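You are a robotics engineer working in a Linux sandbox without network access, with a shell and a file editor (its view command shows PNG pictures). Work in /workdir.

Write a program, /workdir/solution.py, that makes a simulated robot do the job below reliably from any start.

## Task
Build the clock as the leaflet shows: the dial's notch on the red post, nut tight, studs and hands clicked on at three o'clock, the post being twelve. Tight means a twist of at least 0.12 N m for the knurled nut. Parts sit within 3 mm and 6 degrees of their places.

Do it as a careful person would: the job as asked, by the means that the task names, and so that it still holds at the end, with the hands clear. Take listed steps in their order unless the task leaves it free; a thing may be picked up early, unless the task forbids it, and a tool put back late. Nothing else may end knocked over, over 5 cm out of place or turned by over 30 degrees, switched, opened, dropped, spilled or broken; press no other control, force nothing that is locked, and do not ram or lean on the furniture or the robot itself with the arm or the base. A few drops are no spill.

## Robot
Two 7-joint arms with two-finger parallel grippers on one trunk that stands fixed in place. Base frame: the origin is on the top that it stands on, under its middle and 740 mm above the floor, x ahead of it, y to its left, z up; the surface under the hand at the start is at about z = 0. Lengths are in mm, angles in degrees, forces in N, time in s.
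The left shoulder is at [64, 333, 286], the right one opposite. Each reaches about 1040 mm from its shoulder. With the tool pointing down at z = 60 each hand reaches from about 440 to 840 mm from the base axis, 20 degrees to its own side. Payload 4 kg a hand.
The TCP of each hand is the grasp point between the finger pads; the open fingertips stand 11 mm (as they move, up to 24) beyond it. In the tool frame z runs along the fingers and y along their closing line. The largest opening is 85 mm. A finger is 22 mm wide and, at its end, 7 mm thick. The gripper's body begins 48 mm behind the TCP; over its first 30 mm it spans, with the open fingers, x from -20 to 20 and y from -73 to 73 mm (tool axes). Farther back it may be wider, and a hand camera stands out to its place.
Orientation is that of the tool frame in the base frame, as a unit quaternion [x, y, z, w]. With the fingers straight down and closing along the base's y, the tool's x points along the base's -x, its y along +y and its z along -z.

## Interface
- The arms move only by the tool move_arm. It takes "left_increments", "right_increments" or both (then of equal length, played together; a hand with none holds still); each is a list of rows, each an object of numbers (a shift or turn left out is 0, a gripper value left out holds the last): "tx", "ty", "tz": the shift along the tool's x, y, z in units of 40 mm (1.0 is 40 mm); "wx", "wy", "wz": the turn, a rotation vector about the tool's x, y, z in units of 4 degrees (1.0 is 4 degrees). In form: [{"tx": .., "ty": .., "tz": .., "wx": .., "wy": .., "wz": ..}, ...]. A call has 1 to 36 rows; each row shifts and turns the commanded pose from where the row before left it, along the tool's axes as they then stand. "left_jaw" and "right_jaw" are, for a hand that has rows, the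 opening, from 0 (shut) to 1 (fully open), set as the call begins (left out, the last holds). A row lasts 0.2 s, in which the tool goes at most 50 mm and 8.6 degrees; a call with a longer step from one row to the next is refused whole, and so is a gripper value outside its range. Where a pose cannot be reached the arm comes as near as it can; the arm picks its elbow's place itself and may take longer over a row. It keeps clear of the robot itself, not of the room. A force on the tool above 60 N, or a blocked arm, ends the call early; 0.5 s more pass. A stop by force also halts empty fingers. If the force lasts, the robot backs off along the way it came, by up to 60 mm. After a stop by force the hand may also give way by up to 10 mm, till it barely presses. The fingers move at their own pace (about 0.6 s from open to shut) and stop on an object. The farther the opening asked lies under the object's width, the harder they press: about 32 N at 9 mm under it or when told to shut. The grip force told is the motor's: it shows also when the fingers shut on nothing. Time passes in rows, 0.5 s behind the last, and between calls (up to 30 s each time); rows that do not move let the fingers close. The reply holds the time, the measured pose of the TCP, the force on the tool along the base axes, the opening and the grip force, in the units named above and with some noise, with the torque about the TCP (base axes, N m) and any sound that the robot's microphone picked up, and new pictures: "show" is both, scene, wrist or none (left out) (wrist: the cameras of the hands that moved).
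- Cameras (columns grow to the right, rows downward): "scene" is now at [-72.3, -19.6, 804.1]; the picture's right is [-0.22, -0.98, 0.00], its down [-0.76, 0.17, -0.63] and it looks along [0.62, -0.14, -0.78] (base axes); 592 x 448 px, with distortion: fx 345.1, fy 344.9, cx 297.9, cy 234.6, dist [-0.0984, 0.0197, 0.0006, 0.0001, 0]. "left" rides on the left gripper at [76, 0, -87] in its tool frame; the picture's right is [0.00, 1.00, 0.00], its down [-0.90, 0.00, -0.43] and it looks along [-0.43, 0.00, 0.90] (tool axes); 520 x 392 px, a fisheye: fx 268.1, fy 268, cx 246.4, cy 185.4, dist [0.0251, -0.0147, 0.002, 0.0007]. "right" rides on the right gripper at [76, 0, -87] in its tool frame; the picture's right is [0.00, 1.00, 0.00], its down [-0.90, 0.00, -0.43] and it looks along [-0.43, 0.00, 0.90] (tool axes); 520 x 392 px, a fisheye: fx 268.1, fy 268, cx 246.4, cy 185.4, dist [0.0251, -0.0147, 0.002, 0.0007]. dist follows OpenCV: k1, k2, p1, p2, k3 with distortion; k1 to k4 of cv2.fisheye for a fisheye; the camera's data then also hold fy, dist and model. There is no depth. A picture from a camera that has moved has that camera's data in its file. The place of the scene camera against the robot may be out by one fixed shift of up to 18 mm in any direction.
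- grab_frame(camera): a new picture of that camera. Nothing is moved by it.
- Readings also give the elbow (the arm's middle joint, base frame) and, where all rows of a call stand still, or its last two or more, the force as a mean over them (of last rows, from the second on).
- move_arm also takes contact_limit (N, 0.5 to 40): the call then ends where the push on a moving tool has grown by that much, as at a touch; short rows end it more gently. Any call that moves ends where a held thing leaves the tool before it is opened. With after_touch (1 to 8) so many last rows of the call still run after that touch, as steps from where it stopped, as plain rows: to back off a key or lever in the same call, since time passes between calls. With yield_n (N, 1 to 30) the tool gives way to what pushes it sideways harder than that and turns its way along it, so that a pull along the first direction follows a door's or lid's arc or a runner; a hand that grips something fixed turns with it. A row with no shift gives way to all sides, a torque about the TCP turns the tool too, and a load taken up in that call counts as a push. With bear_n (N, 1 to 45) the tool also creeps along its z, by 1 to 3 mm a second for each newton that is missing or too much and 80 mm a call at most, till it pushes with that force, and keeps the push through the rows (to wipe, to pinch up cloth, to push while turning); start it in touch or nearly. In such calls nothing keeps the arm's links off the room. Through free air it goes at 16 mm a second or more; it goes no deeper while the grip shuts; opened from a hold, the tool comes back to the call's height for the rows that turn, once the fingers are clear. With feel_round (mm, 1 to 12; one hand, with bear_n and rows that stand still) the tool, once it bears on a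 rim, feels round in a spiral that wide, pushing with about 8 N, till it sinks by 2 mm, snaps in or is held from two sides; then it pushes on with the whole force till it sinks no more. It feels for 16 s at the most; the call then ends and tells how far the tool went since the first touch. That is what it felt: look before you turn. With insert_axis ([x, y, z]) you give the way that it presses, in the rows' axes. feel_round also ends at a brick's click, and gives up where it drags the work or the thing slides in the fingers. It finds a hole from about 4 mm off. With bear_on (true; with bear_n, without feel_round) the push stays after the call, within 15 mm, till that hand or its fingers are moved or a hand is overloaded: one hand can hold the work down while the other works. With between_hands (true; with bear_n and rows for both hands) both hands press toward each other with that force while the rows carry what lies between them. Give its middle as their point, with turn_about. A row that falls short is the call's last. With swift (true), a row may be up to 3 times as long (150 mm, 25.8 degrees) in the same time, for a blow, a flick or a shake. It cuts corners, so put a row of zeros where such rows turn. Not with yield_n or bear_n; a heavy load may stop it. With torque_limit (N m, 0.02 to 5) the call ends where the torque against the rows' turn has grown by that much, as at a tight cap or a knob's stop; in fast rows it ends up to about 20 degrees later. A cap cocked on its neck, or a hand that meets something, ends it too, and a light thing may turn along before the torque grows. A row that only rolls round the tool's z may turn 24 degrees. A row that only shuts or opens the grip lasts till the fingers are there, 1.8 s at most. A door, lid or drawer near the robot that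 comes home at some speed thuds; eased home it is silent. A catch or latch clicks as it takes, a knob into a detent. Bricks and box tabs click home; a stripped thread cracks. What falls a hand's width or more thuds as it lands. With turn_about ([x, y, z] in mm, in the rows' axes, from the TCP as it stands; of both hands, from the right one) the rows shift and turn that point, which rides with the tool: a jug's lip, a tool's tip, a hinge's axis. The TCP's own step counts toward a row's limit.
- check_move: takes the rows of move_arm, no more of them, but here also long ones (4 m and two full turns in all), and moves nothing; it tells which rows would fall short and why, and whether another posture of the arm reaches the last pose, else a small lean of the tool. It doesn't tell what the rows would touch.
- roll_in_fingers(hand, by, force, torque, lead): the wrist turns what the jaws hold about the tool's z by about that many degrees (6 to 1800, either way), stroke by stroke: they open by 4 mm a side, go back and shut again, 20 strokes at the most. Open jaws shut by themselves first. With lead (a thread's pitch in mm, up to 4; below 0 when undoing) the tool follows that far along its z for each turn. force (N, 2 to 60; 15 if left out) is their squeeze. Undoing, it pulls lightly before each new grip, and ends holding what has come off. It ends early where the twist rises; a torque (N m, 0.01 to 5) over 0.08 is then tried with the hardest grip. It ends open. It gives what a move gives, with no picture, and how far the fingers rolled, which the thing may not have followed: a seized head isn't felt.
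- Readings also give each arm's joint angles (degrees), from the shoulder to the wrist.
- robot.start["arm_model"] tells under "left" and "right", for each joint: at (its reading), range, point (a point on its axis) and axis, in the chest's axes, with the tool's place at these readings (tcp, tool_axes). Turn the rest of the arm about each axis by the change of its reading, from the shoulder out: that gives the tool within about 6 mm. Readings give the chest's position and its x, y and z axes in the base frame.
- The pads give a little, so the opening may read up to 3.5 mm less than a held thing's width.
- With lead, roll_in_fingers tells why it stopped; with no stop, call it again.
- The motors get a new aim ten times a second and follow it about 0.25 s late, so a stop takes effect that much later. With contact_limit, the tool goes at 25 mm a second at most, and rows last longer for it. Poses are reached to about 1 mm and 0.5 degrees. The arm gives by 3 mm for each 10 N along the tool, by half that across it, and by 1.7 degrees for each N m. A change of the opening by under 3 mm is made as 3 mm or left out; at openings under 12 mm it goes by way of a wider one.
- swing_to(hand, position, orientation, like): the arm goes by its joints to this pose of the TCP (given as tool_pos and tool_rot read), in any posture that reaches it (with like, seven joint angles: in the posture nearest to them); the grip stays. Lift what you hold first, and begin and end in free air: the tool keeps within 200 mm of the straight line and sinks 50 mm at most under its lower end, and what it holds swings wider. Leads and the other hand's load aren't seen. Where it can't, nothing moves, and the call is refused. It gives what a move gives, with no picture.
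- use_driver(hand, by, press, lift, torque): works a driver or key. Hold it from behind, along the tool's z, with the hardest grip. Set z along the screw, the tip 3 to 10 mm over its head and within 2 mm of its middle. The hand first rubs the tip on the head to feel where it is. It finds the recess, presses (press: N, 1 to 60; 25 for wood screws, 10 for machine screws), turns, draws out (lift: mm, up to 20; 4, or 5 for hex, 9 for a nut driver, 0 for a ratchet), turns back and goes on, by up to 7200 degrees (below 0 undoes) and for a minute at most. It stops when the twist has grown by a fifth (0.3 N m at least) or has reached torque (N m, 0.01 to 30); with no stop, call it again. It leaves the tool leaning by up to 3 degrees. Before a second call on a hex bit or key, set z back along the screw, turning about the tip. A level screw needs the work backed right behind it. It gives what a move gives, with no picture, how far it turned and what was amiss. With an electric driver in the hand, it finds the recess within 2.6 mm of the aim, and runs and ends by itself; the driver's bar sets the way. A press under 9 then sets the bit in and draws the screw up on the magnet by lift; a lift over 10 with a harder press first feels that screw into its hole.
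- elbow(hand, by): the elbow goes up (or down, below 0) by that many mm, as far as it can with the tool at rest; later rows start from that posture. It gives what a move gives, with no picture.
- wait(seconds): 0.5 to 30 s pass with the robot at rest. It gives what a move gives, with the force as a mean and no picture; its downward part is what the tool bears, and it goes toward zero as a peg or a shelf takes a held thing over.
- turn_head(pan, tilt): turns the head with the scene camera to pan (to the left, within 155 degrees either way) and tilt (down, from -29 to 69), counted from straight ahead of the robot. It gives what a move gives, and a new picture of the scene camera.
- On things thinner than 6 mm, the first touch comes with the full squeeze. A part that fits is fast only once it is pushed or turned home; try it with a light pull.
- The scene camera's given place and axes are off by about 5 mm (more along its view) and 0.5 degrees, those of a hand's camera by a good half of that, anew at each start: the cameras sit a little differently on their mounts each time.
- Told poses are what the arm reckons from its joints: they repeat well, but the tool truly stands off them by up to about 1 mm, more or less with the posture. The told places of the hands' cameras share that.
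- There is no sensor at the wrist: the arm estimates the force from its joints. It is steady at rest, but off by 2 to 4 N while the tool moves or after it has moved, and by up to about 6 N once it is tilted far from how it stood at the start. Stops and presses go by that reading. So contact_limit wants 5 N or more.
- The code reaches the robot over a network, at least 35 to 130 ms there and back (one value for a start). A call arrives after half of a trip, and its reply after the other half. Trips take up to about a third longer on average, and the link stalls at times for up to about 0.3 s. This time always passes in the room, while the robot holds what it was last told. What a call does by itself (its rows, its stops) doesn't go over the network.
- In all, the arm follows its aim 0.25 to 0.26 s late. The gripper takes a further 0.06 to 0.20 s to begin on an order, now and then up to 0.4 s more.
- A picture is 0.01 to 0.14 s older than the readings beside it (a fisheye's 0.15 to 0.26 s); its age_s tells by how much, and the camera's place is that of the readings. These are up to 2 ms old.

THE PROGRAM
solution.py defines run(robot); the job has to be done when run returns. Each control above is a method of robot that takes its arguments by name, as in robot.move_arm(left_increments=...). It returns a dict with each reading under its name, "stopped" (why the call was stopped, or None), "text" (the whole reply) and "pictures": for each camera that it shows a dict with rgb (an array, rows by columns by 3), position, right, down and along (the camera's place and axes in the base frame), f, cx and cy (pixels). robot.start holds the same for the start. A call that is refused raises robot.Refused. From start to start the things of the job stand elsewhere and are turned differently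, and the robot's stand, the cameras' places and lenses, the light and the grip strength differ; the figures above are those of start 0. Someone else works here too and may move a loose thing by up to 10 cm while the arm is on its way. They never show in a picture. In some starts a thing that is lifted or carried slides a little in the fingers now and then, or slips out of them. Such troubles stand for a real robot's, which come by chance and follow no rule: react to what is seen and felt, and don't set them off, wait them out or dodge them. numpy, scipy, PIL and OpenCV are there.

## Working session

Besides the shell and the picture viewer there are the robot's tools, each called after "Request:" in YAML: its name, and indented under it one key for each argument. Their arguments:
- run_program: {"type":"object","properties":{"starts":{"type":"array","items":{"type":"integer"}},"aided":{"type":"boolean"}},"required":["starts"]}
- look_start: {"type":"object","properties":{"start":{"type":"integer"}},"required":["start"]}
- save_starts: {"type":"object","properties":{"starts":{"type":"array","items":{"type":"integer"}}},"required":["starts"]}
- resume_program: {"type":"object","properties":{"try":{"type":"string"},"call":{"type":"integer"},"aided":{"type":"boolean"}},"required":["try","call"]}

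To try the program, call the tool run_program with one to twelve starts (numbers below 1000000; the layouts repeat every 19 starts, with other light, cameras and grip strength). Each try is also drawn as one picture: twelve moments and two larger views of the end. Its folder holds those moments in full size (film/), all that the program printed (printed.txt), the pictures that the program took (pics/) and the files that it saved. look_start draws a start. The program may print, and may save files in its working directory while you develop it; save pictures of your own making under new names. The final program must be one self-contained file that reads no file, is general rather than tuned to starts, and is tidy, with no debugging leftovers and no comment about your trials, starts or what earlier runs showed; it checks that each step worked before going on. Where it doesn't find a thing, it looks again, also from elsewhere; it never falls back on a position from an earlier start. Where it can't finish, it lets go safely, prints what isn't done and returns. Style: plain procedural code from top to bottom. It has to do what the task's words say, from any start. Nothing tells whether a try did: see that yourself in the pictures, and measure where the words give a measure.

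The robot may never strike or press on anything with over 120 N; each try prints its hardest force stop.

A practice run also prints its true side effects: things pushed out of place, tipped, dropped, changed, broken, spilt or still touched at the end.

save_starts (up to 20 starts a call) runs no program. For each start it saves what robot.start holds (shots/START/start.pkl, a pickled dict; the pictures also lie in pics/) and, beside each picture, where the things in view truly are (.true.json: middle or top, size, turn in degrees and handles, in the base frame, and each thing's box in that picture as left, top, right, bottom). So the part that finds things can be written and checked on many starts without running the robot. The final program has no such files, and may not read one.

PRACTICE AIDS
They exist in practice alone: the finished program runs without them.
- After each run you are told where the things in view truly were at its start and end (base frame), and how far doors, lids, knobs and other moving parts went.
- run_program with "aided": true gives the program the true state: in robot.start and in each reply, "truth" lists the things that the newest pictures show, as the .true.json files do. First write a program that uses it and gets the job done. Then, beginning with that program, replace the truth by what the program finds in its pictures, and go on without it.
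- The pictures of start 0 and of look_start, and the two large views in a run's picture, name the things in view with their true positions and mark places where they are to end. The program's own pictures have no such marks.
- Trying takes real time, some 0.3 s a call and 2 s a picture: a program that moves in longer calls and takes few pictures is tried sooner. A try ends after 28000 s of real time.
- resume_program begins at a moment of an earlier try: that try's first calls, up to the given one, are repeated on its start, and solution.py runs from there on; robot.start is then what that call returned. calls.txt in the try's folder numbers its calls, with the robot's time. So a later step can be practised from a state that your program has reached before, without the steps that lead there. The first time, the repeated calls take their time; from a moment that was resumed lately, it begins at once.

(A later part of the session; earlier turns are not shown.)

View /workdir/m259.png

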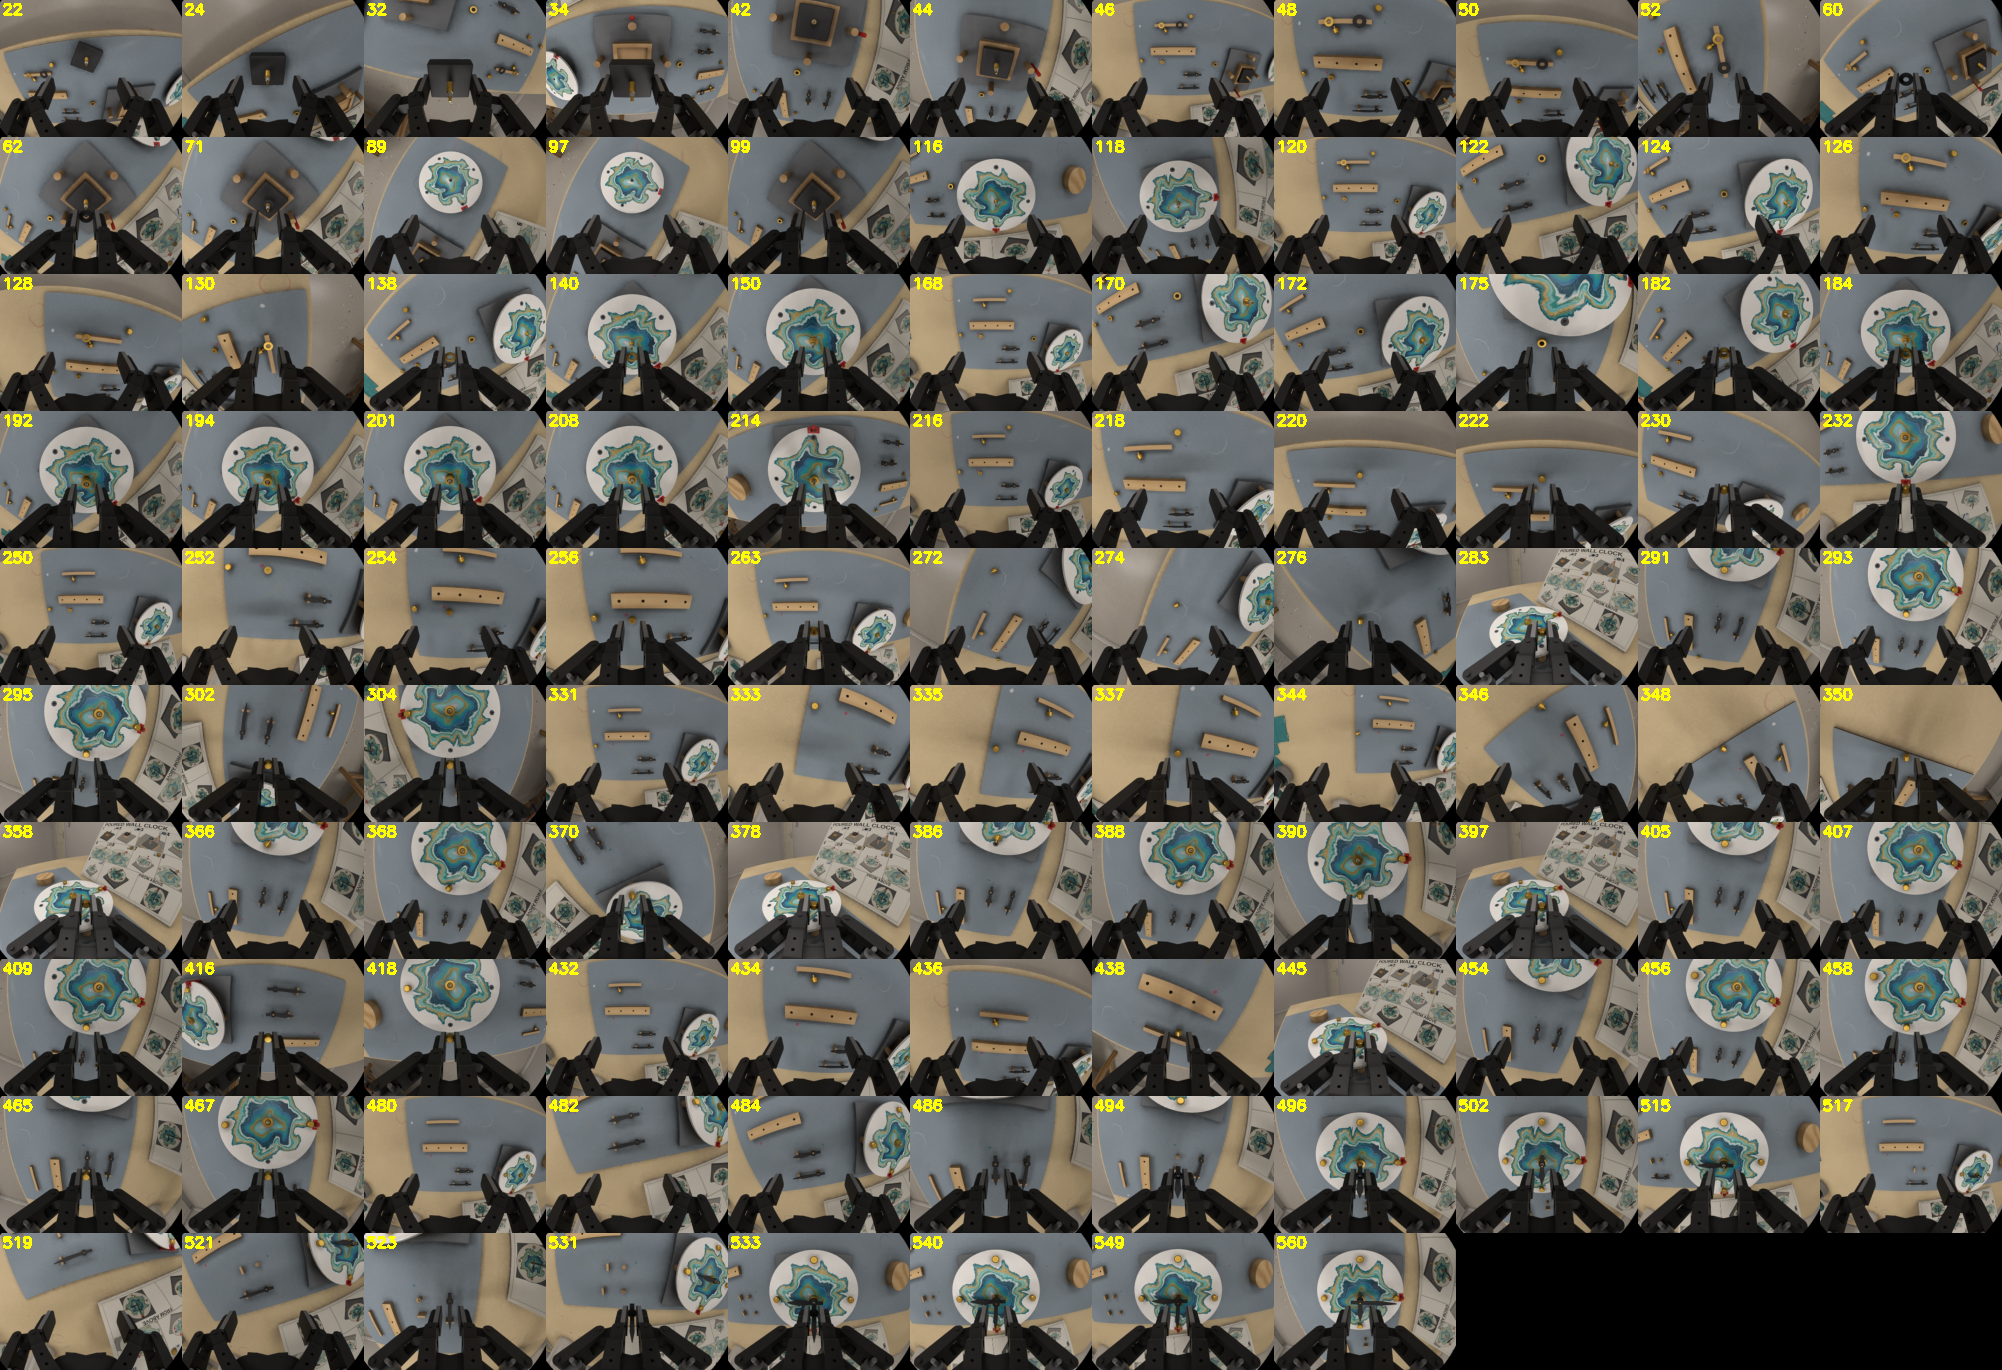

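View /workdir/m267.png

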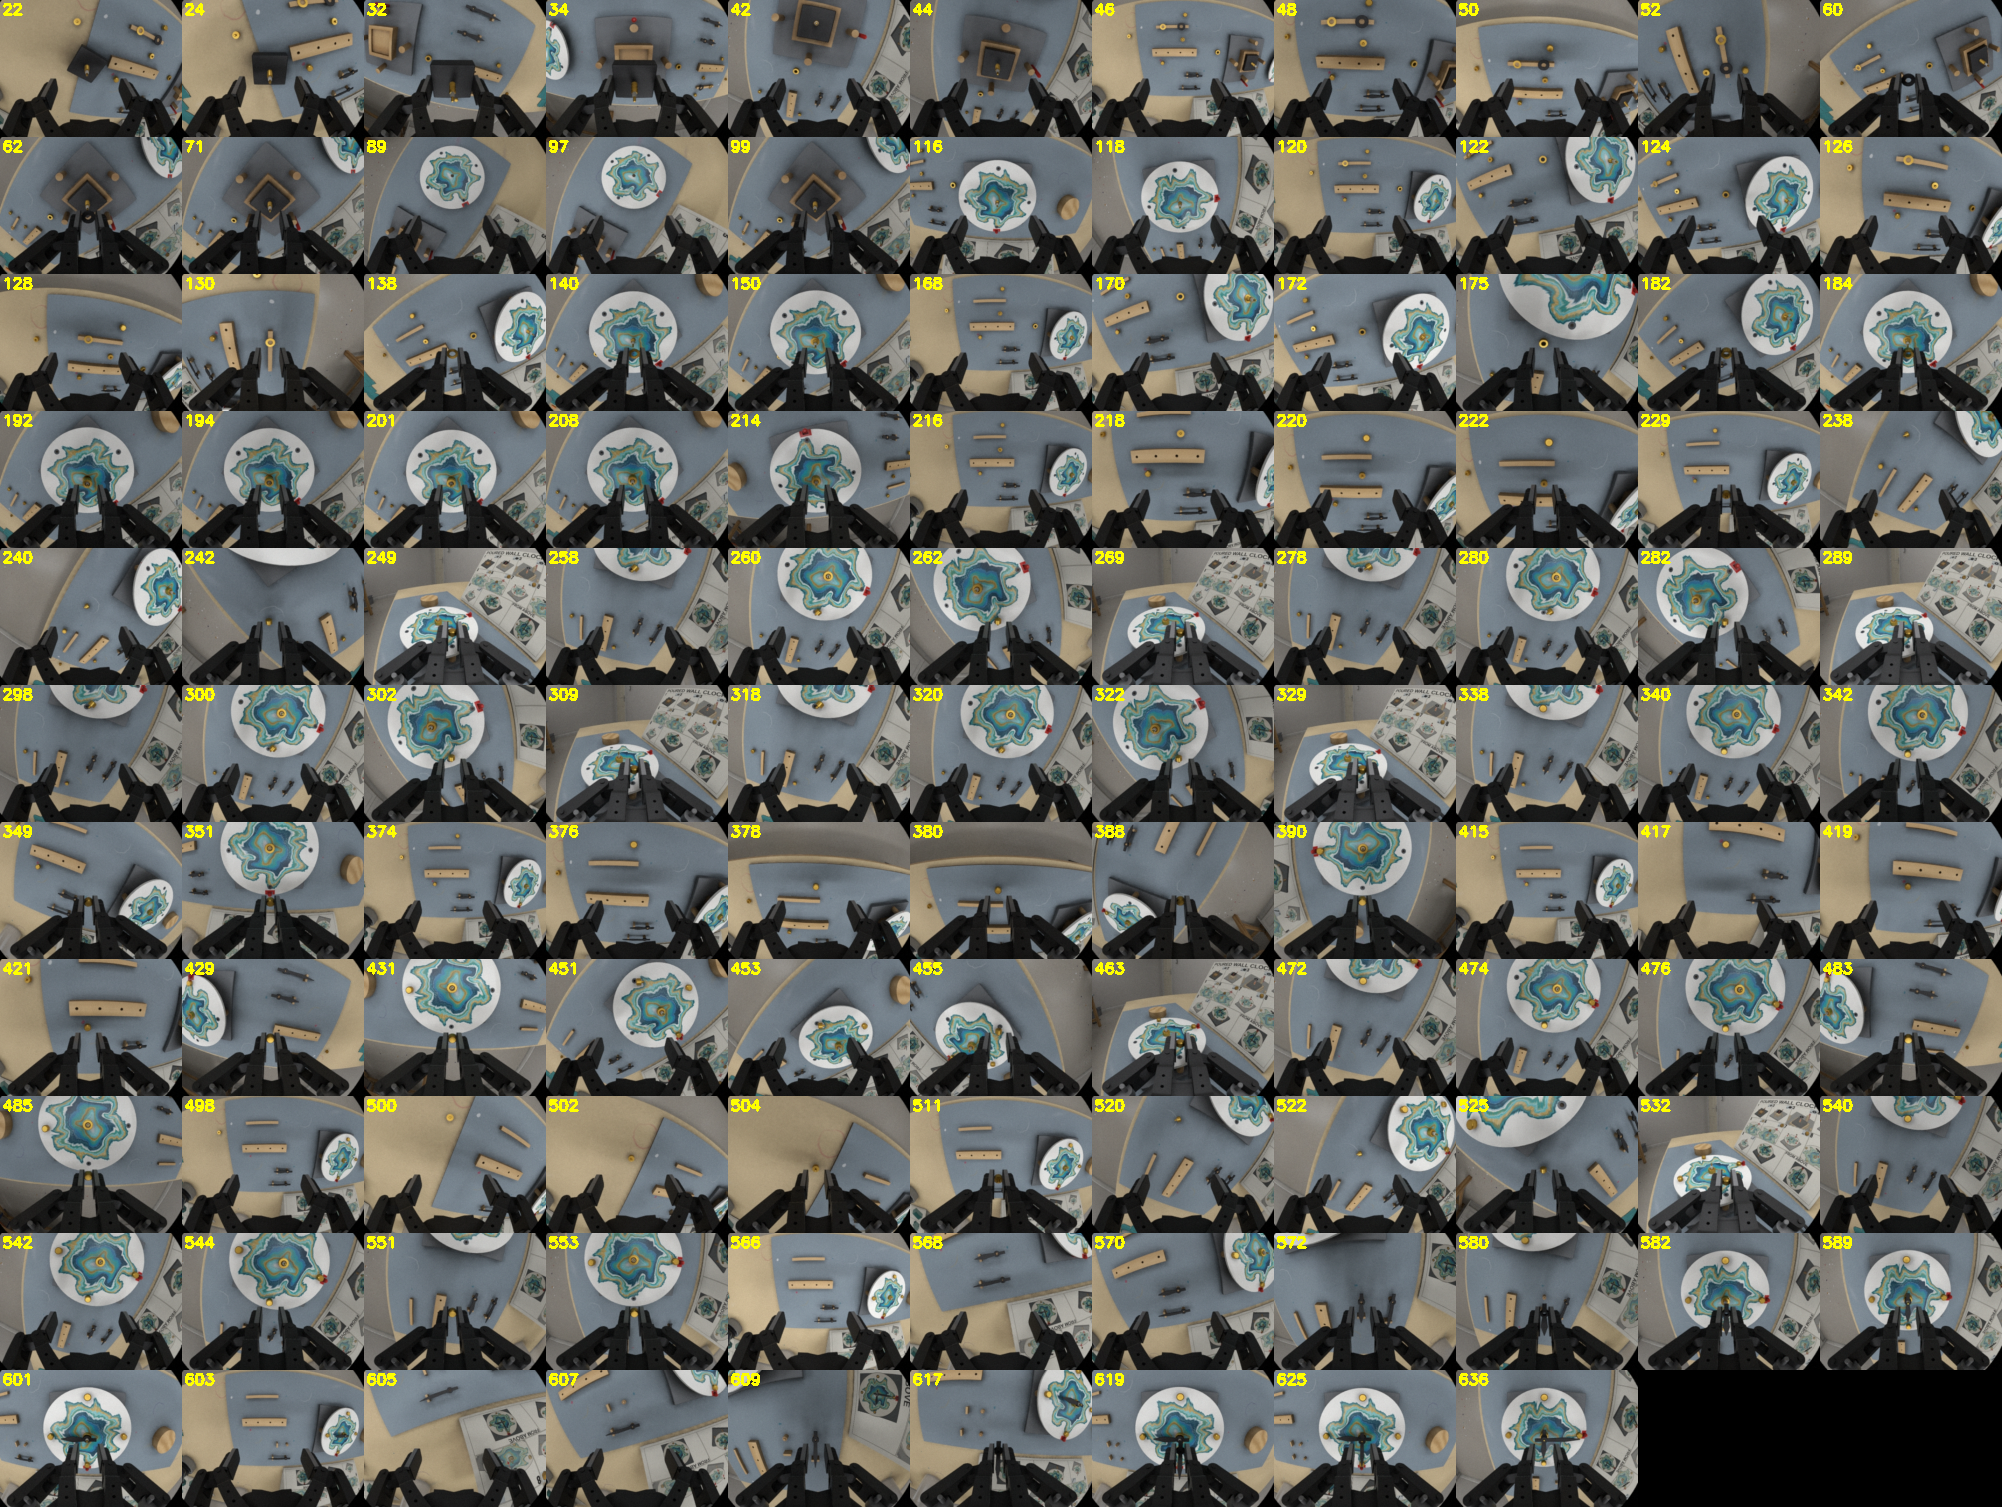

